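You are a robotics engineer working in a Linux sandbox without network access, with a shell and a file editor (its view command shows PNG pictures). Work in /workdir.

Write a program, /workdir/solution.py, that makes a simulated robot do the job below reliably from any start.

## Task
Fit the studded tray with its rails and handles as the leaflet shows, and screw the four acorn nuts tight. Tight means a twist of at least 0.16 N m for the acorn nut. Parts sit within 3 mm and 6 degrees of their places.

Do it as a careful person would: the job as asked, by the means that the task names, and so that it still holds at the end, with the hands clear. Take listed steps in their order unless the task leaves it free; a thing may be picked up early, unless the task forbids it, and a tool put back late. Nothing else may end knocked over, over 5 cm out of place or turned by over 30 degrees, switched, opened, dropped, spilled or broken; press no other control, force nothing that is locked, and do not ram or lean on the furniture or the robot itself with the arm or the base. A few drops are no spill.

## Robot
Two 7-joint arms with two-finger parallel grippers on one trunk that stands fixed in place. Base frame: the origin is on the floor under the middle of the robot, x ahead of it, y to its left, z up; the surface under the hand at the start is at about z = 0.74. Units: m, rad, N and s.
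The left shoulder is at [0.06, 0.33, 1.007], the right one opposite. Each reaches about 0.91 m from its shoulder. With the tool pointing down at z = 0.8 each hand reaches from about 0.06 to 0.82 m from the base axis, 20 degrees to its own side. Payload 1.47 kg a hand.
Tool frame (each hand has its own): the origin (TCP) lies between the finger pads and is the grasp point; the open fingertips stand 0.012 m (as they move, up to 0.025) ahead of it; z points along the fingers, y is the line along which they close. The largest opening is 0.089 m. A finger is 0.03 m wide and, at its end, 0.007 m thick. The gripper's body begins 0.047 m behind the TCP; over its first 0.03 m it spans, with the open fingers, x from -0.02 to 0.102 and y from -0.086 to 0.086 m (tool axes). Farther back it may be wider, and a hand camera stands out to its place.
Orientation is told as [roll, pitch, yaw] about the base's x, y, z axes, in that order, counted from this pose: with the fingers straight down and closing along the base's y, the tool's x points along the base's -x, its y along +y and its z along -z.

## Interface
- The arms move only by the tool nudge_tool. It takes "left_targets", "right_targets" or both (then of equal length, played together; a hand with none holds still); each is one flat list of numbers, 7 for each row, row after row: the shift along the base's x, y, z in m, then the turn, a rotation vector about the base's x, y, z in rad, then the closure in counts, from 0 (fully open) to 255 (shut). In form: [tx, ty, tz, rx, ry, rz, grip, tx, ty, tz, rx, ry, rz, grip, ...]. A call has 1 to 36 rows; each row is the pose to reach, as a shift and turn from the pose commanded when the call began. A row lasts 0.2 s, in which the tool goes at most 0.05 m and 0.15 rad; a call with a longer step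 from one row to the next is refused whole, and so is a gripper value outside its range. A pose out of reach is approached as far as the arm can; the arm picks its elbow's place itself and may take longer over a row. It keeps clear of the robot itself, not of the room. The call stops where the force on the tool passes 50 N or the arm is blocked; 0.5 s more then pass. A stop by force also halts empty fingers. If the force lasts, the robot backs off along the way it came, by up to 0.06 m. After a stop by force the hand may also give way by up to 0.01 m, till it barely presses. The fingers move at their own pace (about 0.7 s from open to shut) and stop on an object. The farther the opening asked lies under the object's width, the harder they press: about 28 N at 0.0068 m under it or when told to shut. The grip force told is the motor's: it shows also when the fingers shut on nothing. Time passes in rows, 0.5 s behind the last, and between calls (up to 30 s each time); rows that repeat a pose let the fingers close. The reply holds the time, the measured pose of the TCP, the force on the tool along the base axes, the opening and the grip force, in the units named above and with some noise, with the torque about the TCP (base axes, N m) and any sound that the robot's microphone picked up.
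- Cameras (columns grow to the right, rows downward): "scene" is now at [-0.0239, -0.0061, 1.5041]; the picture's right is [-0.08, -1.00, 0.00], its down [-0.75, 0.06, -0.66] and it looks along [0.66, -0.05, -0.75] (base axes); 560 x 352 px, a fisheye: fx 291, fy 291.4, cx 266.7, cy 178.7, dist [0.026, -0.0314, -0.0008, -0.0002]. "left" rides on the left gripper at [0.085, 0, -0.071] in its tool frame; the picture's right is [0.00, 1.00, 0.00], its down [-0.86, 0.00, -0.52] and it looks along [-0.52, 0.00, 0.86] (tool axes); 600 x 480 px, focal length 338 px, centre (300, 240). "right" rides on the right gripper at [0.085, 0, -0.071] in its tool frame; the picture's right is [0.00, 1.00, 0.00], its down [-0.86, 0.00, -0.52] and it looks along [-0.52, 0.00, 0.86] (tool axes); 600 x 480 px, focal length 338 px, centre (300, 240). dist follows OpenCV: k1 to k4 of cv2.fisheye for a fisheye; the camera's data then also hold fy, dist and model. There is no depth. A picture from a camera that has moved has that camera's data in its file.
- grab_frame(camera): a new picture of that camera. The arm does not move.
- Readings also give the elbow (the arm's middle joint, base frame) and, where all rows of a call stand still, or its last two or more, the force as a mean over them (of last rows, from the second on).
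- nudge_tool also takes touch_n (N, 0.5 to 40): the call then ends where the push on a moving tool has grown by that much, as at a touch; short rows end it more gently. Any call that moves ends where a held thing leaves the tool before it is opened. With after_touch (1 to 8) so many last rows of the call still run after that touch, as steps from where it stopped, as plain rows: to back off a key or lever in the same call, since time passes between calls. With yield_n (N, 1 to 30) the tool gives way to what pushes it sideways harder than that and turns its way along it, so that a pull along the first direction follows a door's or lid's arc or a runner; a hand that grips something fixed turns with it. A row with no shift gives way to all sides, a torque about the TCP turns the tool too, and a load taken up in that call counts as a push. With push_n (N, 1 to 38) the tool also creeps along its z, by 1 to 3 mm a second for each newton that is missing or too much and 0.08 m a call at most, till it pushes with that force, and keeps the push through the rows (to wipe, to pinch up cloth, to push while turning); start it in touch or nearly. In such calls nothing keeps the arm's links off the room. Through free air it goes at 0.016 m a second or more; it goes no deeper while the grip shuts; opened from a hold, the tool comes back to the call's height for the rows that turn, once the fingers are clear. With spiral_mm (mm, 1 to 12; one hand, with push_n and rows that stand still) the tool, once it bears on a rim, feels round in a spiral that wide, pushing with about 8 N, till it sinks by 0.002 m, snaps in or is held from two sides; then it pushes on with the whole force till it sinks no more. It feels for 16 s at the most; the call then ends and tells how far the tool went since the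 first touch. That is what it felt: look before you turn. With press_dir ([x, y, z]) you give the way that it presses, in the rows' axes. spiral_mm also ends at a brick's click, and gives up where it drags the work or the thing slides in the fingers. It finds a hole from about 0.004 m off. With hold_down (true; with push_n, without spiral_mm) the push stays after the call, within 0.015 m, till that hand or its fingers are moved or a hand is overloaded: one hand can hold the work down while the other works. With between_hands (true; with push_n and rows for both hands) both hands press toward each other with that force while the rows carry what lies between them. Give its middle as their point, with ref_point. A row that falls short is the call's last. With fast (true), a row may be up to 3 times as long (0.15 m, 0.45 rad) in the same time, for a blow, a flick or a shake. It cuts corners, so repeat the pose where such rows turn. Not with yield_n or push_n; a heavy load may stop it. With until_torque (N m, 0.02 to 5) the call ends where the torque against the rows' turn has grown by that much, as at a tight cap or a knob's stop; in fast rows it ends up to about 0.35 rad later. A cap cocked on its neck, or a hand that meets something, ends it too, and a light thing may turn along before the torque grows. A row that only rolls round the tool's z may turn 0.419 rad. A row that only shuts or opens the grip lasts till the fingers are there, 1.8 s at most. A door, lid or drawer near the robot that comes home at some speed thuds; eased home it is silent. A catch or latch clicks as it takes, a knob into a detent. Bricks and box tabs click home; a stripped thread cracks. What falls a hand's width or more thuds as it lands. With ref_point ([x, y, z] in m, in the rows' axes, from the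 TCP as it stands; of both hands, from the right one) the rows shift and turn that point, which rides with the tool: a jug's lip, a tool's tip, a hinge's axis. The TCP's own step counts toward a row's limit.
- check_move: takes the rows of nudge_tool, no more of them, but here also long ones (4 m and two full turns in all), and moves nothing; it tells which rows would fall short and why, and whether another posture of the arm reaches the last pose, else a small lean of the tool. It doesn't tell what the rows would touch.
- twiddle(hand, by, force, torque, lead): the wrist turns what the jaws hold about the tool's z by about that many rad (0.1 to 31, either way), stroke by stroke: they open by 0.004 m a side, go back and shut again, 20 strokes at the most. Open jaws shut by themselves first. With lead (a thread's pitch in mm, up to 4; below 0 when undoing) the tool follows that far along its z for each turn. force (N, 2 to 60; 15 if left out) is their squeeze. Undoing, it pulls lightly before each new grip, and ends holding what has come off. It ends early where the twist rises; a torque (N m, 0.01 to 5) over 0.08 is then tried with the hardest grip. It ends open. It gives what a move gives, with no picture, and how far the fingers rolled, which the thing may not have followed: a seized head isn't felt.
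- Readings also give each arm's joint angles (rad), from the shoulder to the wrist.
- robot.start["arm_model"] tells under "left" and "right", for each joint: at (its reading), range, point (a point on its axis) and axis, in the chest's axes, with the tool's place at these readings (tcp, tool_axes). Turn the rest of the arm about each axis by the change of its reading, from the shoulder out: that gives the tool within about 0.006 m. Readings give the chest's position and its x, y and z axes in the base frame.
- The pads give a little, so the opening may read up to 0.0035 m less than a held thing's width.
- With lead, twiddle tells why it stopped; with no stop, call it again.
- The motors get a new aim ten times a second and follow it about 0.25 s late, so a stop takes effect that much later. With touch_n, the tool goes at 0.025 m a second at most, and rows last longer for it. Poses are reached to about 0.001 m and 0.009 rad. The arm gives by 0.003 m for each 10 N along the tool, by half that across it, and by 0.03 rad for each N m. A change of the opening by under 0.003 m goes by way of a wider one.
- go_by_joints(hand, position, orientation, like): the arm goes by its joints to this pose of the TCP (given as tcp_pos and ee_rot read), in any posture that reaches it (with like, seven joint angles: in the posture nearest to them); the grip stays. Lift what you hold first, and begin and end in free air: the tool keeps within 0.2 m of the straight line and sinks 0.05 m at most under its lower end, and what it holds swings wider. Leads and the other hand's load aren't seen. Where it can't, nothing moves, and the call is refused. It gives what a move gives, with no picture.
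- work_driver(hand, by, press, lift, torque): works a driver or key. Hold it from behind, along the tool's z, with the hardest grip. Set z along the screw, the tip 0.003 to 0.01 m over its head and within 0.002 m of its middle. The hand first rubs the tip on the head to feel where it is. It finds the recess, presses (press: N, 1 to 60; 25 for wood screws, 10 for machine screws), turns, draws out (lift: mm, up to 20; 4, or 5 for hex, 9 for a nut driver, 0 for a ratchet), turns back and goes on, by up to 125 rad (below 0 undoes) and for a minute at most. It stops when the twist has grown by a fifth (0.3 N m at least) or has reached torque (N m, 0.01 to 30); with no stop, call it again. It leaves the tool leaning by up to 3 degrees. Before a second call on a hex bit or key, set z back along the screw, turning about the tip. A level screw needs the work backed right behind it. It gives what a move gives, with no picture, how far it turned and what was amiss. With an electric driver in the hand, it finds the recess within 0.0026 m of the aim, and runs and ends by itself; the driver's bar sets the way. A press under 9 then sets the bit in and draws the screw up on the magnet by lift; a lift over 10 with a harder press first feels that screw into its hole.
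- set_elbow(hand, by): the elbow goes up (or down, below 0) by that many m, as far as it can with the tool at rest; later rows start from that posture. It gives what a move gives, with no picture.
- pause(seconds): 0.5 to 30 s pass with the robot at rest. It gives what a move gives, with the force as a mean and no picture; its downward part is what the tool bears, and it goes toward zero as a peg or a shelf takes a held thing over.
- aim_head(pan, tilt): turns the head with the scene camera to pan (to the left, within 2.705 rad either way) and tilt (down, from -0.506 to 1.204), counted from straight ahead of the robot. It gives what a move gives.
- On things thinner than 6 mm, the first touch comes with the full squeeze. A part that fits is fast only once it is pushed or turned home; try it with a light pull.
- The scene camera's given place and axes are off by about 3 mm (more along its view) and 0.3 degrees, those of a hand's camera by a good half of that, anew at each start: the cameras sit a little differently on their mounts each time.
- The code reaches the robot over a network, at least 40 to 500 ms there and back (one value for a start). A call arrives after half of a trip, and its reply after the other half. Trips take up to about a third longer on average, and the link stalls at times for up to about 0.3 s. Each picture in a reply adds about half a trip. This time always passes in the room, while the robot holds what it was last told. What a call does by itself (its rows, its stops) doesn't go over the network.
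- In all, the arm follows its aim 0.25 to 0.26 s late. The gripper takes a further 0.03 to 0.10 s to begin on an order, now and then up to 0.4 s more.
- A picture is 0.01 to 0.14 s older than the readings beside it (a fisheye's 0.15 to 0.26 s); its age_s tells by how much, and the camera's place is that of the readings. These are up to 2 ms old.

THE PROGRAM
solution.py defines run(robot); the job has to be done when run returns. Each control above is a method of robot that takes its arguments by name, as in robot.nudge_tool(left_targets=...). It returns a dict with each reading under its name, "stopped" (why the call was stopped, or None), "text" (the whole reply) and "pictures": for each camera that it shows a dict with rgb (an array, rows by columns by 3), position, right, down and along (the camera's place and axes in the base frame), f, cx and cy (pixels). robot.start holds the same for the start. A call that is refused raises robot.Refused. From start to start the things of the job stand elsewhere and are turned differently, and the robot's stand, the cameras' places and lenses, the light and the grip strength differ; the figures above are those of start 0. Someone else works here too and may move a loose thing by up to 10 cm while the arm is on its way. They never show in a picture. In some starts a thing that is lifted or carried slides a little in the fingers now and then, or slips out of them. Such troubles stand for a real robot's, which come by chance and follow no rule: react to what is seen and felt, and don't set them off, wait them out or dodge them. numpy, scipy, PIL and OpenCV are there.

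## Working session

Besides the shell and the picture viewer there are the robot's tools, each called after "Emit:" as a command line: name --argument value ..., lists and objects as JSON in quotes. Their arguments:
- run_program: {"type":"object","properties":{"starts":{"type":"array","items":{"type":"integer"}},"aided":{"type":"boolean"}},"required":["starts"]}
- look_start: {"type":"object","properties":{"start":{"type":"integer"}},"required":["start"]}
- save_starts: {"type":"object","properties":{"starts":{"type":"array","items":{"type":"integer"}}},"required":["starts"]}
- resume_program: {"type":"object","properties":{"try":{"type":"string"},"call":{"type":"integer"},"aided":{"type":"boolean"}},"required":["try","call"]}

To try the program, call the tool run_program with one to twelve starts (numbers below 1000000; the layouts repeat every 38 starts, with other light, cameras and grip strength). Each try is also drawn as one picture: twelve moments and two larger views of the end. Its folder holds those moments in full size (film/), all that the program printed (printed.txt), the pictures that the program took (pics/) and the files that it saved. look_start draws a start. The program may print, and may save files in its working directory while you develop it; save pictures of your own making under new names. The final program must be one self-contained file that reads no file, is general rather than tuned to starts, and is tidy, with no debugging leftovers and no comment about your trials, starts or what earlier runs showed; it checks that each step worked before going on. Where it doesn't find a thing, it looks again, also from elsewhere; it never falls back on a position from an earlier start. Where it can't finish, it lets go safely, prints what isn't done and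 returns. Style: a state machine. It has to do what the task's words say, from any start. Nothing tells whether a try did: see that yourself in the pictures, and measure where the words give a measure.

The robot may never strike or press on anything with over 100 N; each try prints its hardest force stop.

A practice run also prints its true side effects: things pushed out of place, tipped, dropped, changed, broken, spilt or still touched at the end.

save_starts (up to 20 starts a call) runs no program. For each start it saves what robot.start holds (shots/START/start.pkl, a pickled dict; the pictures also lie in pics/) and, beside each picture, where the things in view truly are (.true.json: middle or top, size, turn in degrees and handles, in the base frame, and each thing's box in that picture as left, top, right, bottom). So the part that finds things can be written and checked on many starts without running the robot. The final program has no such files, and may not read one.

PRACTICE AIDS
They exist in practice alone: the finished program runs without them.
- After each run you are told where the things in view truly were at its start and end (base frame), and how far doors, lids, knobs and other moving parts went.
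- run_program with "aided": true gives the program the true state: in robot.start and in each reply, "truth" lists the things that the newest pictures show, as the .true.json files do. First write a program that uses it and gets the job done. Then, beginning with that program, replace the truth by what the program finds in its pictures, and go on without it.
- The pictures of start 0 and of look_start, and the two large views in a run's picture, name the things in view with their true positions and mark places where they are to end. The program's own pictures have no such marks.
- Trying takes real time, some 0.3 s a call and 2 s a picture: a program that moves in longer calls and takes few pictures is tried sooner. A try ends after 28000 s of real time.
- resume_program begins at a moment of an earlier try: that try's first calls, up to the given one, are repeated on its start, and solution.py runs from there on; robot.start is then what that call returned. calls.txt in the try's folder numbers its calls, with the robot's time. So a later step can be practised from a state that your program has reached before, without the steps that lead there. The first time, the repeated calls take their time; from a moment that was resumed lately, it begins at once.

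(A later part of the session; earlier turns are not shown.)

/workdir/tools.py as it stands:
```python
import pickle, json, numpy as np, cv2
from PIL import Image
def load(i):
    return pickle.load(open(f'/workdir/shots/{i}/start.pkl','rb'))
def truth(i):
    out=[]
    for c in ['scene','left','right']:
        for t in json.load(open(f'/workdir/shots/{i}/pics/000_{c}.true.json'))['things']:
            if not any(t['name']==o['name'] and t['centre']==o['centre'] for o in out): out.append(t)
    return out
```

View /workdir/tmp/a.png

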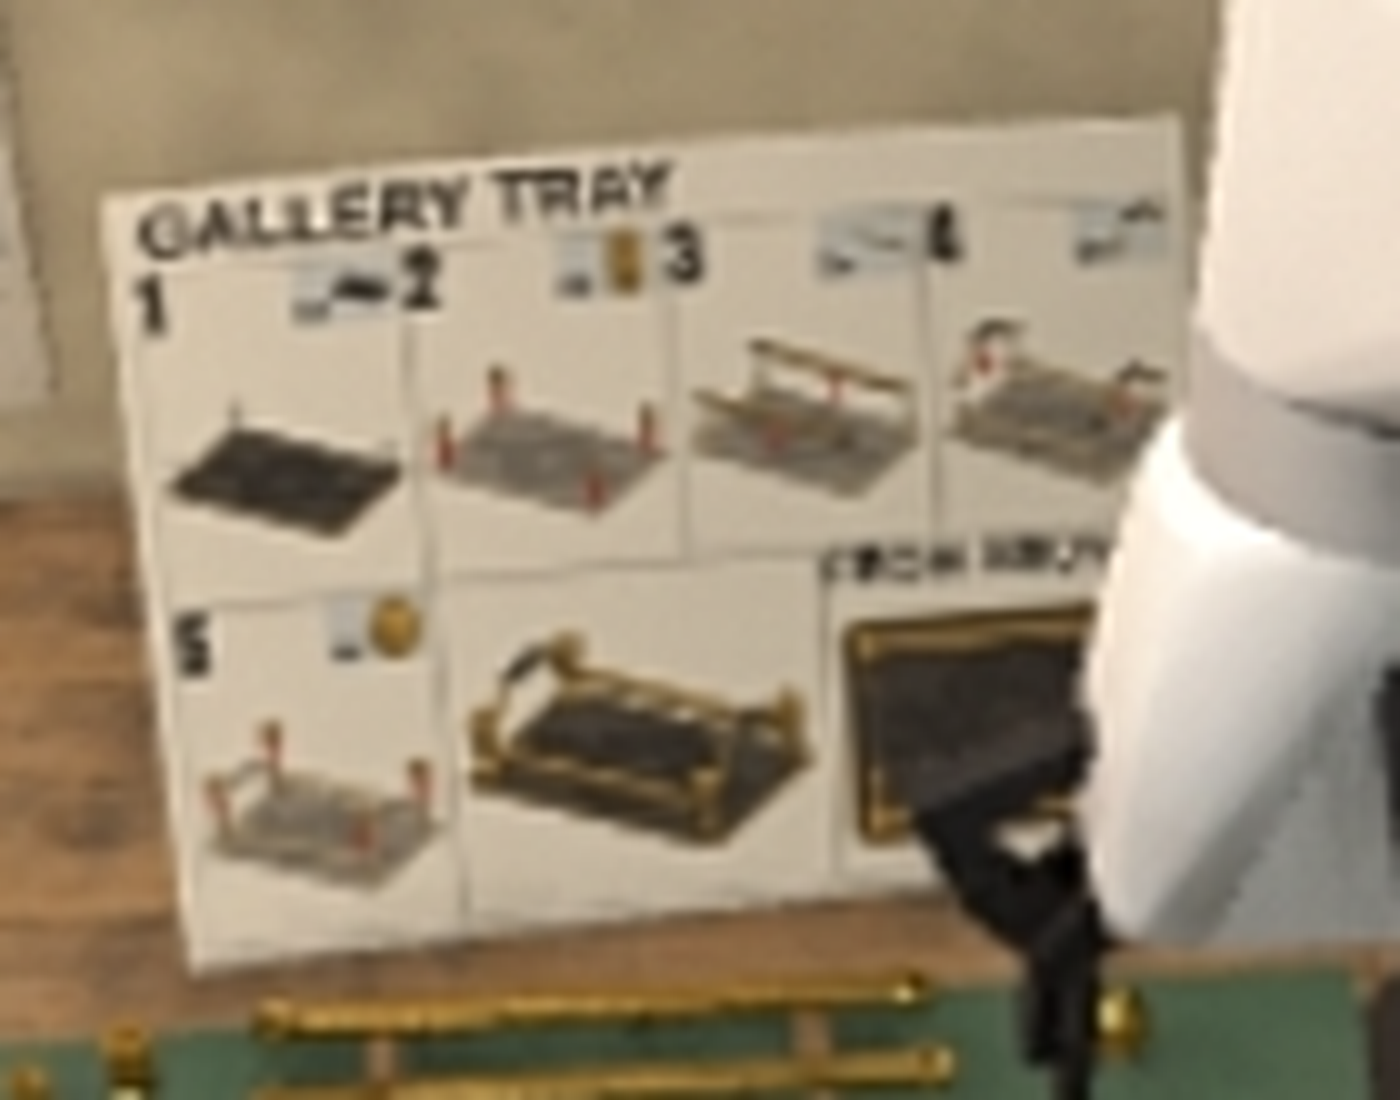

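View /workdir/tmp/b.png

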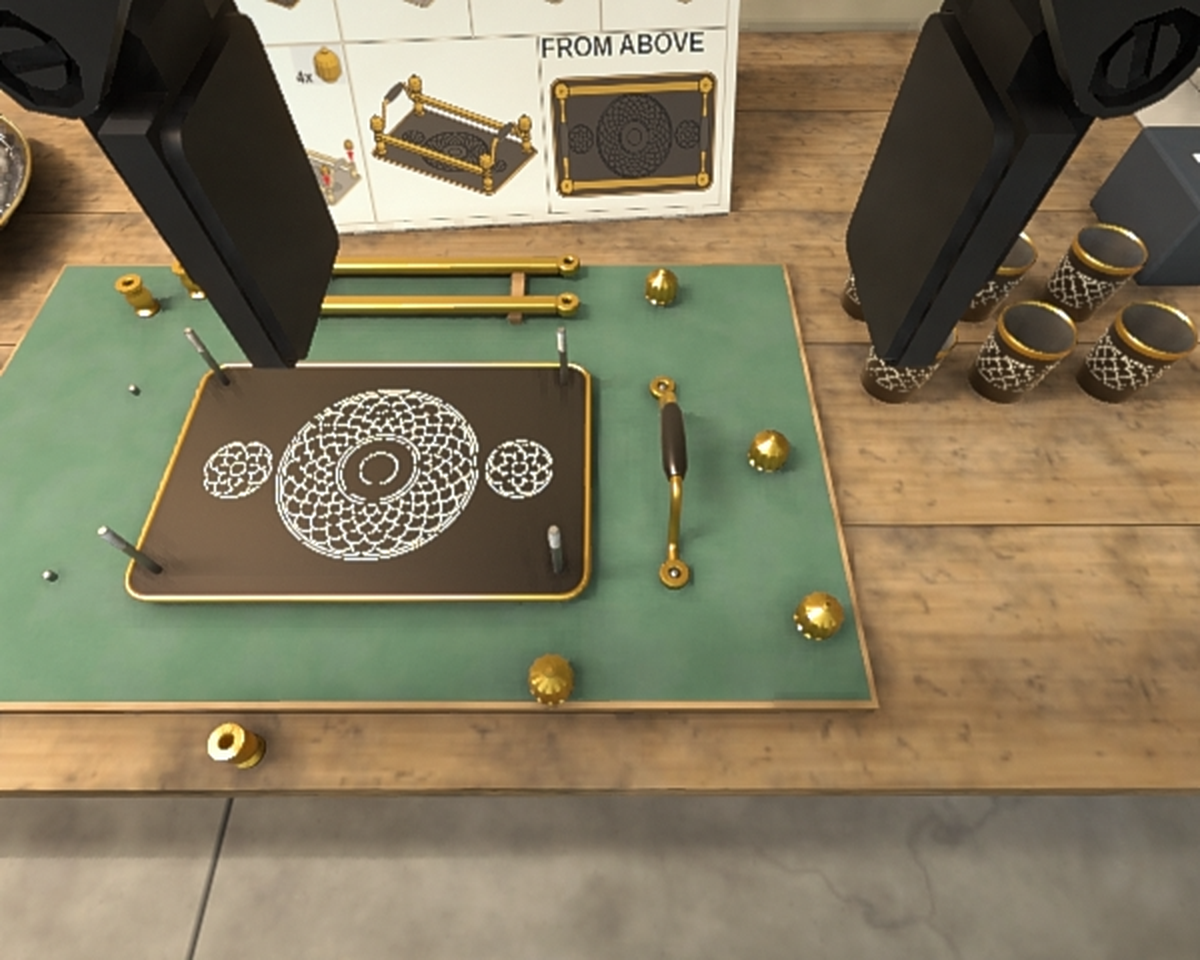

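```bash
cd /workdir; python -c "
from tools import *
for i in range(38):
    T=truth(i); s=load(i)
    print('--',i, s['left_tcp_pos'], s['right_tcp_pos'], s['chest position'], s['head pan, tilt'])
    for n in ['studded tray','green work board','side rail','arched handle','brass baluster','acorn nut']:
        ts=[t for t in T if t['name']==n]
        print('  ',n[:8], ' '.join('(%.3f %.3f %.3f|%d,%d)'%(*t['centre'],t['yaw'],t['tilt']) for t in ts), ts[0]['size'] if ts else '')
    print('   other', [(t['name'],t['centre']) for t in T if t['name'] not in ['studded tray','green work board','side rail','arched handle','brass baluster','acorn nut']])
" > tmp/layouts.txt; head -c 29000 tmp/layouts.txt
```

```text
-- 0 [0.4183, 0.1982, 1.0836] [0.4333, -0.1632, 1.0674] [0.0, 0.0001, 1.0069] [-0.077, 0.846]
   studded  (0.585 -0.020 0.784|-90,0) [0.274, 0.178, 0.064]
   green wo (0.615 -0.020 0.750|-90,0) [0.6, 0.36, 0.02]
   side rai (0.733 -0.020 0.764|-90,0) (0.777 -0.020 0.764|-90,0) [0.258, 0.018, 0.008]
   arched h (0.493 0.290 0.772|68,5) (0.585 -0.210 0.777|0,0) [0.162, 0.018, 0.05]
   brass ba (0.415 0.029 0.754|59,0) (0.740 0.190 0.766|104,0) (0.759 0.154 0.766|-145,0) (0.420 0.280 0.754|98,0) [0.018, 0.018, 0.028]
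   acorn nu (0.448 -0.138 0.767|87,0) (0.752 -0.213 0.767|-120,0) (0.484 -0.291 0.767|-94,0) (0.598 -0.277 0.767|-61,0) [0.025, 0.025, 0.03]
   other [('tumbler', [0.675, -0.382, 0.769])]
-- 1 [0.5382, 0.3554, 1.0014] [0.4476, -0.118, 1.0582] [0.0001, -0.0, 1.0069] [0.309, 1.201]
   studded  (0.509 0.102 0.784|89,0) [0.274, 0.178, 0.064]
   green wo (0.565 0.080 0.750|-90,0) [0.6, 0.36, 0.02]
   side rai (0.683 0.080 0.764|-90,0) (0.727 0.080 0.764|-90,0) [0.258, 0.018, 0.008]
   arched h (0.470 0.435 0.771|49,6) (0.673 -0.131 0.777|179,0) [0.162, 0.018, 0.05]
   brass ba (0.362 0.261 0.749|-91,90) (0.539 0.264 0.766|-96,0) (0.365 0.333 0.754|152,0) (0.580 0.279 0.766|-134,0) [0.018, 0.018, 0.028]
   acorn nu (0.659 -0.254 0.752|-148,134) (0.566 -0.254 0.752|-172,134) (0.516 -0.260 0.755|169,0) (0.569 -0.076 0.767|28,0) [0.025, 0.025, 0.03]
   other [('tumbler', [0.625, -0.282, 0.769]), ('unfinished tray', [0.775, 0.575, 0.761])]
-- 2 [0.4088, 0.2171, 1.0795] [0.4318, -0.1664, 1.0017] [0.0001, 0.0, 1.0071] [0.133, 0.822]
   studded  (0.535 0.030 0.784|-90,0) [0.274, 0.178, 0.064]
   green wo (0.565 0.030 0.750|-90,0) [0.6, 0.36, 0.02]
   side rai (0.683 0.030 0.764|-90,0) (0.727 0.030 0.764|-90,0) [0.258, 0.018, 0.008]
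   arched h (0.380 0.119 0.772|110,5) (0.535 -0.160 0.777|0,0) [0.162, 0.018, 0.05]
   brass ba (0.360 0.306 0.749|-93,90) (0.359 0.223 0.754|100,0) (0.577 0.239 0.766|105,0) (0.442 0.266 0.766|-131,0) [0.018, 0.018, 0.028]
   acorn nu (0.399 0.009 0.767|-63,0) (0.371 -0.191 0.755|179,0) (0.414 -0.215 0.767|-60,0) (0.476 -0.305 0.755|-135,0) [0.025, 0.025, 0.03]
   other [('tumbler', [0.625, -0.332, 0.769]), ('tumbler', [0.625, -0.413, 0.769])]
-- 3 [0.3758, 0.2705, 1.0773] [0.4908, -0.099, 1.0027] [0.0001, 0.0, 1.007] [0.182, 1.004]
   studded  (0.517 0.105 0.784|-87,0) [0.274, 0.178, 0.064]
   green wo (0.615 0.080 0.750|-90,0) [0.6, 0.36, 0.02]
   side rai (0.733 0.080 0.764|-90,0) (0.777 0.080 0.764|-90,0) [0.258, 0.018, 0.008]
   arched h (0.585 0.270 0.777|0,0) (0.622 -0.115 0.777|6,0) [0.162, 0.018, 0.05]
   brass ba (0.412 0.333 0.754|-114,0) (0.646 0.137 0.766|81,0) (0.464 0.356 0.766|58,0) (0.555 0.393 0.754|101,0) [0.018, 0.018, 0.028]
   acorn nu (0.640 -0.071 0.767|93,0) (0.407 -0.100 0.752|113,90) (0.651 -0.216 0.767|-54,0) (0.745 -0.190 0.767|-115,0) [0.025, 0.025, 0.03]
   other [('tumbler', [0.675, -0.282, 0.769]), ('tumbler', [0.675, -0.363, 0.769])]
-- 4 [0.382, 0.2611, 1.0846] [0.4761, -0.1175, 1.0051] [0.0001, 0.0001, 1.0069] [0.604, 0.838]
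   studded  (0.585 0.127 0.784|-92,0) [0.274, 0.178, 0.064]
   green wo (0.615 0.126 0.750|-92,0) [0.6, 0.36, 0.02]
   side rai (0.733 0.123 0.764|-92,0) (0.777 0.122 0.764|-92,0) [0.258, 0.018, 0.008]
   arched h (0.595 0.345 0.777|-3,0) (0.613 -0.035 0.777|-2,0) [0.162, 0.018, 0.05]
   brass ba (0.527 0.453 0.749|178,90) (0.459 0.360 0.766|7,0) (0.592 0.289 0.766|-74,0) (0.778 0.336 0.766|-16,0) [0.018, 0.018, 0.028]
   acorn nu (0.430 -0.083 0.767|111,0) (0.728 -0.175 0.767|32,0) (0.412 -0.147 0.755|-111,0) (0.747 -0.063 0.767|-15,0) [0.025, 0.025, 0.03]
   other [('tumbler', [0.675, -0.232, 0.769]), ('tumbler', [0.675, -0.313, 0.769])]
-- 5 [0.448, 0.1155, 1.0214] [0.3938, -0.243, 1.0446] [0.0, -0.0, 1.0068] [0.272, 1.068]
   studded  (0.535 -0.070 0.784|-90,0) [0.274, 0.178, 0.064]
   green wo (0.565 -0.070 0.750|-90,0) [0.6, 0.36, 0.02]
   side rai (0.683 -0.070 0.764|-90,0) (0.727 -0.070 0.764|-90,0) [0.258, 0.018, 0.008]
   arched h (0.535 0.120 0.777|0,0) (0.566 -0.302 0.777|25,0) [0.162, 0.018, 0.05]
   brass ba (0.426 0.135 0.766|-107,0) (0.466 0.215 0.766|95,0) (0.411 0.271 0.754|65,0) (0.588 0.170 0.766|75,0) [0.018, 0.018, 0.028]
   acorn nu (0.685 -0.292 0.767|-15,0) (0.472 -0.411 0.755|-133,0) (0.388 -0.203 0.767|131,0) (0.732 -0.271 0.767|176,0) [0.025, 0.025, 0.03]
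   other [('tumbler', [0.625, -0.432, 0.769])]
-- 6 [0.4306, 0.1699, 0.998] [0.427, -0.1789, 1.0813] [0.0001, 0.0, 1.0071] [0.213, 0.853]
   studded  (0.554 0.041 0.784|-15,0) [0.274, 0.178, 0.064]
   green wo (0.619 0.047 0.750|-90,0) [0.6, 0.36, 0.02]
   side rai (0.737 0.047 0.764|-90,0) (0.781 0.047 0.764|-90,0) [0.258, 0.018, 0.008]
   arched h (0.589 0.237 0.777|0,0) (0.586 -0.192 0.776|-80,0) [0.162, 0.018, 0.05]
   brass ba (0.544 0.329 0.766|70,0) (0.418 0.320 0.754|146,0) (0.543 0.285 0.766|-1,0) (0.578 0.195 0.766|116,0) [0.018, 0.018, 0.028]
   acorn nu (0.516 -0.252 0.767|82,0) (0.741 -0.292 0.752|-78,135) (0.443 -0.217 0.767|24,0) (0.714 -0.142 0.767|-157,0) [0.025, 0.025, 0.03]
   other [('tumbler', [0.675, -0.332, 0.769])]
-- 7 [0.3891, 0.046, 1.0805] [0.3971, -0.2379, 1.0387] [-0.0001, 0.0, 1.0069] [-0.225, 1.047]
   studded  (0.413 -0.107 0.784|90,0) [0.274, 0.178, 0.064]
   green wo (0.506 -0.068 0.750|-90,0) [0.6, 0.36, 0.02]
   side rai (0.624 -0.067 0.764|-90,0) (0.668 -0.067 0.764|-90,0) [0.258, 0.018, 0.008]
   arched h (0.475 0.122 0.777|0,0) (0.480 -0.276 0.777|178,0) [0.162, 0.018, 0.05]
   brass ba (0.354 0.275 0.754|-148,0) (0.509 0.182 0.766|-78,0) (0.331 0.186 0.766|27,0) (0.603 0.093 0.766|9,0) [0.018, 0.018, 0.028]
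   acorn nu (0.353 -0.361 0.767|-79,0) (0.594 -0.343 0.767|-33,0) (0.579 -0.145 0.767|22,0) (0.646 -0.329 0.767|71,0) [0.025, 0.025, 0.03]
   other [('tumbler', [0.575, -0.432, 0.769]), ('tumbler', [0.656, -0.432, 0.769])]
-- 8 [0.3714, 0.2762, 1.0864] [0.4542, -0.089, 1.0359] [0.0001, 0.0002, 1.007] [0.353, 0.986]
   studded  (0.449 0.085 0.784|-6,0) [0.274, 0.178, 0.064]
   green wo (0.515 0.130 0.750|-90,0) [0.6, 0.36, 0.02]
   side rai (0.633 0.130 0.764|-90,0) (0.677 0.130 0.764|-90,0) [0.258, 0.018, 0.008]
   arched h (0.498 0.294 0.777|-126,0) (0.660 -0.182 0.748|-168,92) [0.162, 0.018, 0.05]
   brass ba (0.691 0.302 0.766|141,0) (0.362 0.287 0.766|-22,0) (0.345 0.379 0.766|-115,0) (0.482 0.449 0.754|-9,0) [0.018, 0.018, 0.028]
   acorn nu (0.643 -0.110 0.767|-16,0) (0.448 -0.072 0.767|-81,0) (0.516 -0.096 0.767|14,0) (0.692 -0.061 0.767|47,0) [0.025, 0.025, 0.03]
   other [('tumbler', [0.575, -0.232, 0.769]), ('tumbler', [0.575, -0.313, 0.769])]
-- 9 [0.4865, 0.4108, 1.0585] [0.4592, -0.058, 1.0278] [-0.0001, 0.0001, 1.007] [-0.178, 0.906]
   studded  (0.585 0.130 0.784|-90,0) [0.274, 0.178, 0.064]
   green wo (0.615 0.130 0.750|-90,0) [0.6, 0.36, 0.02]
   side rai (0.733 0.130 0.764|-90,0) (0.777 0.130 0.764|-90,0) [0.258, 0.018, 0.008]
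   arched h (0.585 0.320 0.777|0,0) (0.800 -0.120 0.772|-2,5) [0.162, 0.018, 0.05]
   brass ba (0.716 0.295 0.766|137,0) (0.480 0.339 0.766|-26,0) (0.497 0.464 0.754|134,0) (0.413 0.288 0.749|-91,90) [0.018, 0.018, 0.028]
   acorn nu (0.457 -0.148 0.767|163,0) (0.517 -0.200 0.755|155,0) (0.438 -0.099 0.767|174,0) (0.684 -0.070 0.767|-25,0) [0.025, 0.025, 0.03]
   other [('tumbler', [0.675, -0.232, 0.769]), ('tumbler', [0.675, -0.313, 0.769])]
-- 10 [0.3575, 0.1598, 1.1043] [0.439, -0.1463, 1.0363] [0.0001, -0.0002, 1.0072] [-0.089, 1.056]
   studded  (0.493 -0.047 0.784|-94,0) [0.274, 0.178, 0.064]
   green wo (0.565 0.030 0.750|-90,0) [0.6, 0.36, 0.02]
   side rai (0.683 0.030 0.764|-90,0) (0.727 0.030 0.764|-90,0) [0.258, 0.018, 0.008]
   arched h (0.486 0.197 0.777|179,0) (0.709 -0.276 0.748|-163,92) [0.162, 0.018, 0.05]
   brass ba (0.501 0.259 0.766|17,0) (0.419 0.353 0.754|-138,0) (0.359 0.188 0.754|-46,0) (0.427 0.146 0.766|-32,0) [0.018, 0.018, 0.028]
   acorn nu (0.363 0.053 0.755|54,0) (0.439 -0.306 0.755|177,0) (0.366 -0.298 0.755|148,0) (0.506 -0.322 0.755|160,0) [0.025, 0.025, 0.03]
   other [('tumbler', [0.625, -0.332, 0.769]), ('tumbler', [0.625, -0.413, 0.769])]
-- 11 [0.4579, 0.2747, 1.032] [0.3687, -0.1319, 1.0854] [-0.0, 0.0001, 1.007] [-0.311, 0.89]
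   studded  (0.435 0.080 0.784|-90,0) [0.274, 0.178, 0.064]
   green wo (0.465 0.080 0.750|-90,0) [0.6, 0.36, 0.02]
   side rai (0.583 0.080 0.764|-90,0) (0.627 0.080 0.764|-90,0) [0.258, 0.018, 0.008]
   arched h (0.305 0.120 0.777|-80,0) (0.435 -0.110 0.777|0,0) [0.162, 0.018, 0.05]
   brass ba (0.546 0.286 0.766|59,0) (0.263 0.237 0.754|97,0) (0.632 0.253 0.766|5,0) (0.360 0.389 0.754|4,0) [0.018, 0.018, 0.028]
   acorn nu (0.300 -0.178 0.767|-113,0) (0.392 -0.150 0.767|-147,0) (0.340 -0.280 0.755|-144,0) (0.341 -0.256 0.752|-150,134) [0.025, 0.025, 0.03]
   other [('tumbler', [0.525, -0.282, 0.769]), ('tumbler', [0.525, -0.363, 0.769])]
-- 12 [0.4349, 0.158, 1.019] [0.3545, -0.1659, 1.0976] [0.0001, 0.0001, 1.0069] [0.267, 1.047]
   studded  (0.442 -0.075 0.784|-124,0) [0.274, 0.178, 0.064]
   green wo (0.515 -0.070 0.750|-90,0) [0.6, 0.36, 0.02]
   side rai (0.633 -0.070 0.764|-90,0) (0.677 -0.070 0.764|-90,0) [0.258, 0.018, 0.008]
   arched h (0.485 0.120 0.777|0,0) (0.427 -0.360 0.772|-79,5) [0.162, 0.018, 0.05]
   brass ba (0.676 0.174 0.766|29,0) (0.355 0.121 0.766|153,0) (0.403 0.174 0.766|-40,0) (0.360 0.258 0.754|57,0) [0.018, 0.018, 0.028]
   acorn nu (0.680 -0.243 0.767|47,0) (0.354 -0.414 0.755|-168,0) (0.593 -0.404 0.752|155,134) (0.339 -0.278 0.767|7,0) [0.025, 0.025, 0.03]
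   other []
-- 13 [0.3977, 0.2364, 1.068] [0.4501, -0.1073, 1.0256] [0.0001, -0.0001, 1.0072] [-0.014, 1.042]
   studded  (0.485 0.073 0.784|-89,0) [0.274, 0.178, 0.064]
   green wo (0.515 0.073 0.750|-89,0) [0.6, 0.36, 0.02]
   side rai (0.633 0.074 0.764|-89,0) (0.677 0.075 0.764|-89,0) [0.258, 0.018, 0.008]
   arched h (0.506 0.262 0.777|-4,0) (0.351 -0.076 0.777|-95,0) [0.162, 0.018, 0.05]
   brass ba (0.356 0.432 0.754|52,0) (0.377 0.295 0.766|-146,0) (0.364 0.365 0.766|-45,0) (0.458 0.411 0.754|102,0) [0.018, 0.018, 0.028]
   acorn nu (0.566 -0.225 0.767|-180,0) (0.651 -0.127 0.767|136,0) (0.453 -0.265 0.755|-71,0) (0.419 -0.202 0.767|-153,0) [0.025, 0.025, 0.03]
   other [('tumbler', [0.575, -0.282, 0.769]), ('tumbler', [0.656, -0.282, 0.769])]
-- 14 [0.3715, 0.1237, 1.0928] [0.4173, -0.2003, 1.0446] [-0.0001, 0.0, 1.007] [-0.487, 0.944]
   studded  (0.580 -0.072 0.784|-108,0) [0.274, 0.178, 0.064]
   green wo (0.665 -0.070 0.750|-90,0) [0.6, 0.36, 0.02]
   side rai (0.783 -0.070 0.764|-90,0) (0.827 -0.070 0.764|-90,0) [0.258, 0.018, 0.008]
   arched h (0.635 0.120 0.777|0,0) (0.635 -0.260 0.777|0,0) [0.162, 0.018, 0.05]
   brass ba (0.740 0.137 0.766|-175,0) (0.736 -0.099 0.766|-16,0) (0.542 0.222 0.766|-129,0) (0.516 0.146 0.766|-164,0) [0.018, 0.018, 0.028]
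   acorn nu (0.577 -0.314 0.767|-78,0) (0.616 -0.423 0.755|-2,0) (0.490 -0.405 0.752|0,134) (0.716 -0.306 0.767|77,0) [0.025, 0.025, 0.03]
   other []
-- 15 [0.4136, 0.2076, 1.0666] [0.4156, -0.2036, 1.0648] [0.0, -0.0, 1.0072] [-0.075, 0.984]
   studded  (0.395 0.004 0.784|9,0) [0.274, 0.178, 0.064]
   green wo (0.465 0.030 0.750|-90,0) [0.6, 0.36, 0.02]
   side rai (0.583 0.030 0.764|-90,0) (0.627 0.030 0.764|-90,0) [0.258, 0.018, 0.008]
   arched h (0.406 0.227 0.777|0,0) (0.406 -0.155 0.777|180,0) [0.162, 0.018, 0.05]
   brass ba (0.402 0.311 0.766|39,0) (0.571 0.274 0.766|21,0) (0.598 0.200 0.766|-159,0) (0.644 0.246 0.766|-44,0) [0.018, 0.018, 0.028]
   acorn nu (0.593 -0.169 0.767|158,0) (0.352 -0.204 0.767|114,0) (0.468 -0.291 0.755|79,0) (0.423 -0.283 0.755|63,0) [0.025, 0.025, 0.03]
   other [('tumbler', [0.525, -0.332, 0.769]), ('tumbler', [0.606, -0.332, 0.769])]
-- 16 [0.3863, 0.0642, 1.059] [0.4532, -0.3002, 1.0292] [0.0, 0.0001, 1.007] [-0.134, 0.88]
   studded  (0.485 -0.070 0.784|-90,0) [0.274, 0.178, 0.064]
   green wo  
   side rai (0.633 -0.070 0.764|-90,0) (0.677 -0.070 0.764|-90,0) [0.258, 0.018, 0.008]
   arched h (0.335 0.245 0.765|79,0) (0.658 -0.377 0.765|6,0) [0.162, 0.018, 0.05]
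   brass ba (0.392 0.092 0.766|-174,0) (0.352 -0.029 0.766|161,0) (0.313 -0.078 0.754|-73,0) (0.411 0.244 0.749|0,90) [0.018, 0.018, 0.028]
   acorn nu (0.354 -0.343 0.767|-173,0) (0.650 -0.277 0.767|125,0) (0.366 -0.163 0.767|75,0) (0.504 -0.254 0.767|39,0) [0.025, 0.025, 0.03]
   other [('tumbler', [0.575, -0.432, 0.769]), ('tumbler', [0.656, -0.432, 0.769]), ('tumbler', [0.575, -0.513, 0.769])]
-- 17 [0.4264, 0.1794, 1.0438] [0.3983, -0.2352, 1.0729] [0.0001, -0.0, 1.007] [0.098, 1.044]
   studded  (0.435 -0.020 0.784|-90,0) [0.274, 0.178, 0.064]
   green wo (0.465 -0.020 0.750|-90,0) [0.6, 0.36, 0.02]
   side rai (0.583 -0.020 0.764|-90,0) (0.627 -0.020 0.764|-90,0) [0.258, 0.018, 0.008]
   arched h (0.435 0.170 0.777|0,0) (0.273 -0.314 0.765|100,0) [0.162, 0.018, 0.05]
   brass ba (0.403 0.273 0.766|-121,0) (0.464 0.220 0.766|116,0) (0.325 0.301 0.749|-2,90) (0.268 0.066 0.749|-88,90) [0.018, 0.018, 0.028]
   acorn nu (0.546 -0.227 0.767|-116,0) (0.608 -0.235 0.767|-44,0) (0.251 -0.041 0.752|-136,134) (0.459 -0.345 0.755|-41,0) [0.025, 0.025, 0.03]
   other [('tumbler', [0.525, -0.382, 0.769]), ('tumbler', [0.606, -0.382, 0.769])]
-- 18 [0.3978, 0.2957, 1.047] [0.3818, -0.0878, 1.0668] [-0.0, 0.0001, 1.0069] [-0.047, 1.033]
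   studded  (0.585 0.080 0.784|-90,0) [0.274, 0.178, 0.064]
   green wo (0.615 0.080 0.750|-90,0) [0.6, 0.36, 0.02]
   side rai (0.733 0.080 0.764|-90,0) (0.777 0.080 0.764|-90,0) [0.258, 0.018, 0.008]
   arched h (0.537 0.273 0.777|-169,0) (0.561 -0.270 0.765|-27,0) [0.162, 0.018, 0.05]
   brass ba (0.740 0.311 0.766|179,0) (0.590 0.326 0.766|-45,0) (0.538 0.432 0.754|-177,0) (0.448 0.412 0.754|73,0) [0.018, 0.018, 0.028]
   acorn nu (0.410 -0.215 0.755|150,0) (0.676 -0.137 0.767|-153,0) (0.537 -0.122 0.767|-9,0) (0.401 -0.043 0.752|-113,134) [0.025, 0.025, 0.03]
   other []
-- 19 [0.4002, 0.2325, 1.0605] [0.4397, -0.1446, 1.0086] [-0.0001, 0.0, 1.0069] [0.251, 1.07]
   studded  (0.635 0.080 0.784|-90,0) [0.274, 0.178, 0.064]
   green wo (0.665 0.080 0.750|-90,0) [0.6, 0.36, 0.02]
   side rai (0.783 0.080 0.764|-90,0) (0.827 0.080 0.764|-90,0) [0.258, 0.018, 0.008]
   arched h (0.701 0.261 0.777|-164,0) (0.635 -0.110 0.777|0,0) [0.162, 0.018, 0.05]
   brass ba (0.519 0.003 0.766|-88,0) (0.567 0.349 0.766|33,0) (0.723 0.327 0.766|37,0) (0.472 0.238 0.754|-134,0) [0.018, 0.018, 0.028]
   acorn nu (0.514 -0.212 0.767|87,0) (0.822 -0.158 0.767|117,0) (0.619 -0.250 0.755|176,0) (0.693 -0.155 0.767|-48,0) [0.025, 0.025, 0.03]
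   other [('tumbler', [0.725, -0.282, 0.769]), ('tumbler', [0.725, -0.363, 0.769])]
-- 20 [0.3992, 0.2344, 1.0712] [0.4327, -0.1639, 1.013] [0.0001, -0.0, 1.007] [0.091, 0.857]
   studded  (0.637 0.025 0.784|-89,0) [0.274, 0.178, 0.064]
   green wo (0.667 0.025 0.750|-89,0) [0.6, 0.36, 0.02]
   side rai (0.785 0.028 0.764|-89,0) (0.829 0.029 0.764|-89,0) [0.258, 0.018, 0.008]
   arched h (0.561 0.384 0.765|-153,0) (0.641 -0.165 0.777|1,0) [0.162, 0.018, 0.05]
   brass ba (0.484 0.286 0.766|-169,0) (0.503 0.250 0.766|78,0) (0.475 0.178 0.754|-6,0) (0.679 0.195 0.766|-89,0) [0.018, 0.018, 0.028]
   acorn nu (0.657 -0.227 0.767|120,0) (0.596 -0.294 0.755|142,0) (0.519 -0.147 0.767|159,0) (0.471 -0.103 0.755|25,0) [0.025, 0.025, 0.03]
   other [('tumbler', [0.725, -0.332, 0.769])]
-- 21 [0.4013, 0.231, 1.103] [0.4502, -0.1076, 1.0488] [0.0001, 0.0001, 1.007] [0.435, 0.717]
   studded  (0.535 0.080 0.784|-90,0) [0.274, 0.178, 0.064]
   green wo (0.565 0.080 0.750|-90,0) [0.6, 0.36, 0.02]
   side rai (0.683 0.080 0.764|-90,0) (0.727 0.080 0.764|-90,0) [0.258, 0.018, 0.008]
   arched h (0.435 0.403 0.765|7,0) (0.580 -0.155 0.777|90,0) [0.162, 0.018, 0.05]
   brass ba (0.371 0.123 0.754|-59,0) (0.655 0.287 0.766|-8,0) (0.647 0.032 0.766|103,0) (0.729 0.251 0.766|-38,0) [0.018, 0.018, 0.028]
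   acorn nu (0.718 -0.093 0.767|153,0) (0.363 -0.158 0.755|6,0) (0.500 -0.235 0.755|-10,0) (0.445 -0.186 0.767|-123,0) [0.025, 0.025, 0.03]
   other [('tumbler', [0.625, -0.282, 0.769]), ('tumbler', [0.625, -0.363, 0.769])]
-- 22 [0.4573, 0.072, 1.0116] [0.3962, -0.2392, 1.0417] [-0.0, 0.0, 1.0071] [-0.422, 1.082]
   studded  (0.635 -0.070 0.784|-90,0) [0.274, 0.178, 0.064]
   green wo (0.665 -0.070 0.750|-90,0) [0.6, 0.36, 0.02]
   side rai (0.783 -0.070 0.764|-90,0) (0.827 -0.070 0.764|-90,0) [0.258, 0.018, 0.008]
   arched h (0.539 0.147 0.776|-177,1) (0.597 -0.335 0.772|71,5) [0.162, 0.018, 0.05]
   brass ba (0.459 0.048 0.749|-91,90) (0.824 0.138 0.766|9,0) (0.460 0.093 0.749|-90,90) (0.603 0.257 0.754|9,0) [0.018, 0.018, 0.028]
   acorn nu (0.460 -0.217 0.752|90,90) (0.501 -0.057 0.767|104,0) (0.493 -0.321 0.767|-85,0) (0.533 -0.394 0.755|100,0) [0.025, 0.025, 0.03]
   other []
-- 23 [0.444, 0.1299, 1.0583] [0.3945, -0.2425, 1.1032] [0.0, -0.0001, 1.007] [-0.115, 0.955]
   studded  (0.435 -0.070 0.784|-90,0) [0.274, 0.178, 0.064]
   green wo (0.465 -0.070 0.750|-90,0) [0.6, 0.36, 0.02]
   side rai (0.583 -0.070 0.764|-90,0) (0.627 -0.070 0.764|-90,0) [0.258, 0.018, 0.008]
   arched h (0.377 0.142 0.777|10,0) (0.365 -0.276 0.777|144,0) [0.162, 0.018, 0.05]
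   brass ba (0.486 0.177 0.766|141,0) (0.265 0.242 0.754|-10,0) (0.367 0.254 0.754|87,0) (0.263 0.055 0.749|88,90) [0.018, 0.018, 0.028]
   acorn nu (0.567 -0.279 0.767|53,0) (0.306 -0.176 0.767|-60,0) (0.296 -0.065 0.767|-114,0) (0.367 -0.404 0.752|155,134) [0.025, 0.025, 0.03]
   other [('tumbler', [0.525, -0.432, 0.769]), ('tumbler', [0.606, -0.432, 0.769])]
-- 24 [0.38, 0.264, 1.1032] [0.3757, -0.1108, 1.0932] [-0.0, -0.0001, 1.0069] [0.297, 1.009]
   studded  (0.472 0.126 0.784|-90,0) [0.274, 0.178, 0.064]
   green wo (0.502 0.126 0.750|-90,0) [0.6, 0.36, 0.02]
   side rai (0.620 0.125 0.764|-90,0) (0.664 0.125 0.764|-90,0) [0.258, 0.018, 0.008]
   arched h (0.525 0.294 0.777|178,0) (0.481 -0.232 0.772|-94,5) [0.162, 0.018, 0.05]
   brass ba (0.329 0.192 0.766|-76,0) (0.436 0.455 0.754|65,0) (0.344 0.310 0.766|46,0) (0.326 0.457 0.749|0,90) [0.018, 0.018, 0.028]
   acorn nu (0.342 -0.149 0.767|-170,0) (0.384 -0.065 0.767|-1,0) (0.390 -0.209 0.755|48,0) (0.609 -0.111 0.767|-114,0) [0.025, 0.025, 0.03]
   other [('tumbler', [0.575, -0.232, 0.769]), ('tumbler', [0.575, -0.313, 0.769])]
-- 25 [0.383, 0.0809, 1.0641] [0.4013, -0.2301, 1.0607] [0.0001, -0.0001, 1.007] [-0.08, 1.059]
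   studded  (0.483 -0.073 0.784|-92,0) [0.274, 0.178, 0.064]
   green wo (0.513 -0.074 0.750|-92,0) [0.6, 0.36, 0.02]
   side rai (0.630 -0.078 0.764|-92,0) (0.674 -0.079 0.764|-92,0) [0.258, 0.018, 0.008]
   arched h (0.377 0.124 0.772|161,5) (0.345 -0.401 0.772|-100,5) [0.162, 0.018, 0.05]
   brass ba (0.434 0.280 0.754|-33,0) (0.364 0.219 0.766|64,0) (0.679 0.133 0.766|106,0) (0.366 0.061 0.766|98,0) [0.018, 0.018, 0.028]
   acorn nu (0.627 -0.347 0.767|32,0) (0.332 -0.182 0.767|-1,0) (0.678 -0.290 0.767|-171,0) (0.591 -0.270 0.767|74,0) [0.025, 0.025, 0.03]
   other [('tumbler', [0.575, -0.432, 0.769]), ('tumbler', [0.656, -0.432, 0.769])]
-- 26 [0.4776, 0.2145, 1.0019] [0.4235, -0.1866, 1.0492] [-0.0, -0.0, 1.0069] [0.278, 1.012]
   studded  (0.373 0.034 0.784|73,0) [0.274, 0.178, 0.064]
   green wo (0.465 0.030 0.750|-90,0) [0.6, 0.36, 0.02]
   side rai (0.583 0.030 0.764|-90,0) (0.627 0.030 0.764|-90,0) [0.258, 0.018, 0.008]
   arched h (0.435 0.220 0.777|0,0) (0.435 -0.160 0.777|0,0) [0.162, 0.018, 0.05]
   brass ba (0.316 0.325 0.766|4,0) (0.399 0.316 0.766|38,0) (0.548 0.142 0.766|57,0) (0.633 0.238 0.766|12,0) [0.018, 0.018, 0.028]
   acorn nu (0.554 -0.252 0.767|109,0) (0.385 -0.283 0.755|-45,0) (0.444 -0.253 0.767|-123,0) (0.577 -0.161 0.767|108,0) [0.025, 0.025, 0.03]
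   other [('tumbler', [0.525, -0.332, 0.769]), ('tumbler', [0.606, -0.332, 0.769])]
-- 27 [0.3899, 0.5146, 1.0774] [0.3891, 0.043, 1.0888] [-0.0003, -0.0, 1.0071] [0.14, 1.016]
   studded  (0.485 0.130 0.784|-90,0) [0.274, 0.178, 0.064]
   green wo (0.515 0.130 0.750|-90,0) [0.6, 0.36, 0.02]
   side rai (0.633 0.130 0.764|-90,0) (0.677 0.130 0.764|-90,0) [0.258, 0.018, 0.008]
   arched h (0.564 0.367 0.777|9,0) (0.638 -0.139 0.777|24,0) [0.162, 0.018, 0.05]
   brass ba (0.334 0.441 0.754|-137,0) (0.368 0.322 0.766|-136,0) (0.384 0.478 0.754|161,0) (0.594 0.291 0.766|21,0) [0.018, 0.018, 0.028]
   acorn nu (0.311 0.161 0.755|91,0) (0.410 -0.214 0.755|-99,0) (0.348 -0.194 0.755|78,0) (0.371 -0.039 0.767|-163,0) [0.025, 0.025, 0.03]
   other []
-- 28 [0.4184, 0.1975, 1.0355] [0.4077, -0.2194, 1.0799] [-0.0001, -0.0001, 1.007] [0.204, 1.011]
   studded  (0.485 -0.020 0.784|-90,0) [0.274, 0.178, 0.064]
   green wo (0.515 -0.020 0.750|-90,0) [0.6, 0.36, 0.02]
   side rai (0.633 -0.020 0.764|-90,0) (0.677 -0.020 0.764|-90,0) [0.258, 0.018, 0.008]
   arched h (0.485 0.170 0.777|0,0) (0.485 -0.210 0.777|0,0) [0.162, 0.018, 0.05]
   brass ba (0.309 0.195 0.749|89,90) (0.633 0.229 0.766|51,0) (0.420 0.258 0.766|-156,0) (0.374 0.160 0.766|180,0) [0.018, 0.018, 0.028]
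   acorn nu (0.656 -0.183 0.767|-105,0) (0.492 -0.351 0.755|119,0) (0.327 -0.331 0.755|-53,0) (0.449 -0.278 0.767|167,0) [0.025, 0.025, 0.03]
   other [('tumbler', [0.575, -0.382, 0.769]), ('tumbler', [0.575, -0.463, 0.769])]
-- 29 [0.438, 0.1497, 1.0088] [0.4669, -0.2371, 1.0138] [0.0, -0.0001, 1.007] [-0.084, 1.04]
   studded  (0.495 -0.005 0.784|92,0) [0.274, 0.178, 0.064]
   green wo (0.515 -0.020 0.750|-90,0) [0.6, 0.36, 0.02]
   side rai (0.633 -0.020 0.764|-90,0) (0.677 -0.020 0.764|-90,0) [0.258, 0.018, 0.008]
   arched h (0.485 0.170 0.777|0,0) (0.485 -0.210 0.777|0,0) [0.162, 0.018, 0.05]
   brass ba (0.325 0.291 0.749|-121,90) (0.320 0.085 0.754|97,0) (0.421 0.302 0.754|-169,0) (0.455 0.208 0.766|119,0) [0.018, 0.018, 0.028]
   acorn nu (0.347 -0.141 0.767|69,0) (0.601 -0.297 0.767|86,0) (0.393 -0.333 0.755|-10,0) (0.484 -0.332 0.755|101,0) [0.025, 0.025, 0.03]
   other [('tumbler', [0.575, -0.382, 0.769]), ('tumbler', [0.656, -0.382, 0.769])]
-- 30 [0.4749, 0.2442, 1.0115] [0.4251, -0.1833, 1.0129] [0.0001, -0.0, 1.007] [-0.152, 0.948]
   studded  (0.535 0.080 0.784|-90,0) [0.274, 0.178, 0.064]
   green wo (0.565 0.080 0.750|-90,0) [0.6, 0.36, 0.02]
   side rai (0.683 0.080 0.764|-90,0) (0.727 0.080 0.764|-90,0) [0.258, 0.018, 0.008]
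   arched h (0.401 0.086 0.777|-90,0) (0.450 -0.125 0.777|-8,0) [0.162, 0.018, 0.05]
   brass ba (0.365 0.306 0.749|-90,90) (0.661 0.323 0.766|-7,0) (0.432 0.263 0.766|-166,0) (0.357 0.343 0.754|39,0) [0.018, 0.018, 0.028]
   acorn nu (0.401 -0.196 0.767|-25,0) (0.518 -0.272 0.752|8,134) (0.670 -0.084 0.767|24,0) (0.715 -0.198 0.767|50,0) [0.025, 0.025, 0.03]
   other [('tumbler', [0.625, -0.282, 0.769]), ('tumbler', [0.625, -0.363, 0.769])]
-- 31 [0.4082, 0.2188, 1.0719] [0.4246, -0.1841, 1.0142] [-0.0002, -0.0001, 1.007] [0.258, 1.052]
   studded  (0.435 0.030 0.784|-90,0) [0.274, 0.178, 0.064]
   green wo (0.465 0.030 0.750|-90,0) [0.6, 0.36, 0.02]
   side rai (0.583 0.030 0.764|-90,0) (0.627 0.030 0.764|-90,0) [0.258, 0.018, 0.008]
   arched h (0.343 0.271 0.777|-114,0) (0.435 -0.160 0.777|0,0) [0.162, 0.018, 0.05]
   brass ba (0.318 0.152 0.766|-52,0) (0.511 0.232 0.766|6,0) (0.292 0.089 0.766|-54,0) (0.321 0.384 0.754|123,0) [0.018, 0.018, 0.028]
   acorn nu (0.590 -0.188 0.767|-6,0) (0.597 -0.296 0.755|-174,52) (0.523 -0.258 0.767|59,0) (0.312 -0.213 0.767|95,0) [0.025, 0.025, 0.03]
   other [('tumbler', [0.525, -0.332, 0.769]), ('tumbler', [0.606, -0.333, 0.769])]
-- 32 [0.4648, 0.3235, 1.0516] [0.4616, -0.0337, 1.004] [0.0, 0.0, 1.0071] [-0.201, 1.084]
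   studded  (0.435 0.080 0.784|-90,0) [0.274, 0.178, 0.064]
   green wo (0.465 0.080 0.750|-90,0) [0.6, 0.36, 0.02]
   side rai (0.583 0.080 0.764|-90,0) (0.627 0.080 0.764|-90,0) [0.258, 0.018, 0.008]
   arched h (0.435 0.270 0.777|0,0) (0.418 -0.148 0.777|33,0) [0.162, 0.018, 0.05]
   brass ba (0.320 0.185 0.766|-94,0) (0.666 0.261 0.749|-90,90) (0.259 0.382 0.754|-87,0) (0.340 0.304 0.766|-11,0) [0.018, 0.018, 0.028]
   acorn nu (0.317 0.041 0.767|-65,0) (0.497 -0.233 0.755|-6,0) (0.300 -0.028 0.767|29,0) (0.374 -0.242 0.755|-106,0) [0.025, 0.025, 0.03]
   other [('tumbler', [0.525, -0.282, 0.769]), ('tumbler', [0.606, -0.282, 0.769])]
-- 33 [0.3681, 0.2807, 1.104] [0.3815, -0.0886, 1.0809] [0.0, 0.0001, 1.0069] [0.394, 0.984]
   studded  (0.588 0.148 0.784|92,0) [0.274, 0.178, 0.064]
   green wo  
   side rai (0.733 0.130 0.764|-90,0) (0.777 0.130 0.764|-90,0) [0.258, 0.018, 0.008]
   arched h (0.585 0.320 0.777|0,0) (0.585 -0.060 0.777|0,0) [0.162, 0.018, 0.05]
   brass ba (0.441 0.332 0.766|-3,0) (0.569 0.452 0.754|71,0) (0.768 0.323 0.766|-114,0) (0.517 0.440 0.754|-156,0) [0.018, 0.018, 0.028]
   acorn nu (0.469 -0.035 0.767|71,0) (0.567 -0.096 0.767|13,0) (0.410 0.017 0.755|90,0) (0.776 -0.089 0.767|52,0) [0.025, 0.025, 0.03]
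   other []
-- 34 [0.386, 0.2553, 1.0638] [0.388, -0.054, 1.0761] [-0.0001, 0.0002, 1.007] [0.016, 0.93]
   studded  (0.435 0.097 0.784|-90,0) [0.274, 0.178, 0.064]
   green wo (0.465 0.097 0.750|-90,0) [0.6, 0.36, 0.02]
   side rai (0.583 0.097 0.764|-90,0) (0.627 0.097 0.764|-90,0) [0.258, 0.018, 0.008]
   arched h (0.496 0.297 0.777|7,0) (0.337 -0.265 0.765|-9,0) [0.162, 0.018, 0.05]
   brass ba (0.352 0.297 0.766|12,0) (0.386 0.262 0.766|-103,0) (0.287 0.389 0.766|48,0) (0.318 0.205 0.766|-41,0) [0.018, 0.018, 0.028]
   acorn nu (0.597 -0.167 0.767|-1,0) (0.288 -0.010 0.767|-40,0) (0.433 -0.187 0.767|52,0) (0.491 -0.200 0.767|-93,0) [0.025, 0.025, 0.03]
   other [('tumbler', [0.525, -0.282, 0.769]), ('tumbler', [0.606, -0.282, 0.769])]
-- 35 [0.4198, 0.1944, 1.0168] [0.3751, -0.1122, 1.0994] [0.0001, 0.0001, 1.0071] [-0.148, 0.97]
   studded  (0.435 0.080 0.784|-90,0) [0.274, 0.178, 0.064]
   green wo (0.465 0.080 0.750|-90,0) [0.6, 0.36, 0.02]
   side rai (0.583 0.080 0.764|-90,0) (0.627 0.080 0.764|-90,0) [0.258, 0.018, 0.008]
   arched h (0.351 0.397 0.772|-166,5) (0.507 -0.108 0.777|-173,0) [0.162, 0.018, 0.05]
   brass ba (0.313 0.226 0.766|-56,0) (0.256 0.212 0.754|-100,0) (0.598 0.295 0.766|-171,0) (0.391 0.279 0.766|-107,0) [0.018, 0.018, 0.028]
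   acorn nu (0.347 -0.261 0.755|3,0) (0.304 -0.238 0.755|-14,0) (0.407 -0.189 0.767|19,0) (0.457 -0.271 0.755|44,0) [0.025, 0.025, 0.03]
   other [('tumbler', [0.525, -0.282, 0.769]), ('tumbler', [0.606, -0.282, 0.769])]
-- 36 [0.4396, 0.1447, 1.0318] [0.458, -0.259, 1.0074] [-0.0, 0.0, 1.0071] [-0.03, 0.815]
   studded  (0.585 -0.020 0.784|-90,0) [0.274, 0.178, 0.064]
   green wo (0.615 -0.020 0.750|-90,0) [0.6, 0.36, 0.02]
   side rai (0.733 -0.020 0.764|-90,0) (0.777 -0.020 0.764|-90,0) [0.258, 0.018, 0.008]
   arched h (0.609 0.163 0.777|176,0) (0.641 -0.235 0.777|26,0) [0.162, 0.018, 0.05]
   brass ba (0.775 0.195 0.766|-86,0) (0.450 0.301 0.754|87,0) (0.473 0.149 0.766|143,0) (0.481 0.210 0.766|145,0) [0.018, 0.018, 0.028]
   acorn nu (0.408 -0.287 0.752|71,90) (0.443 -0.174 0.767|-155,0) (0.438 -0.040 0.767|118,0) (0.641 -0.380 0.752|95,135) [0.025, 0.025, 0.03]
   other [('tumbler', [0.675, -0.382, 0.769]), ('tumbler', [0.675, -0.463, 0.769])]
-- 37 [0.4236, 0.1865, 1.0564] [0.4393, -0.1456, 1.0273] [0.0001, -0.0, 1.007] [0.382, 1.03]
   studded  (0.459 0.021 0.784|0,0) [0.274, 0.178, 0.064]
   green wo (0.510 0.069 0.750|-88,0) [0.6, 0.36, 0.02]
   side rai (0.628 0.073 0.764|-88,0) (0.672 0.074 0.764|-88,0) [0.258, 0.018, 0.008]
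   arched h (0.517 0.162 0.777|172,0) (0.486 -0.122 0.777|2,0) [0.162, 0.018, 0.05]
   brass ba (0.462 0.283 0.766|151,0) (0.331 0.158 0.766|-24,0) (0.309 0.375 0.754|159,0) (0.505 0.268 0.766|158,0) [0.018, 0.018, 0.028]
   acorn nu (0.519 -0.290 0.755|72,0) (0.385 -0.248 0.755|77,0) (0.466 -0.211 0.767|-121,0) (0.642 -0.179 0.767|-27,0) [0.025, 0.025, 0.03]
   other [('tumbler', [0.575, -0.332, 0.769]), ('tumbler', [0.656, -0.332, 0.769])]
```

```bash
cd /workdir; python -c "
from tools import *
for k in range(2):
    ims=[load(i)['pictures']['scene']['rgb'][60:290,110:450] for i in range(k*20,min(38,k*20+20))]
    while len(ims)<20: ims.append(ims[0]*0)
    Image.fromarray(np.vstack([np.hstack(ims[r*5:r*5+5]) for r in range(4)])).save(f'tmp/m{k}.png')
"
```

```text
(no output)
```

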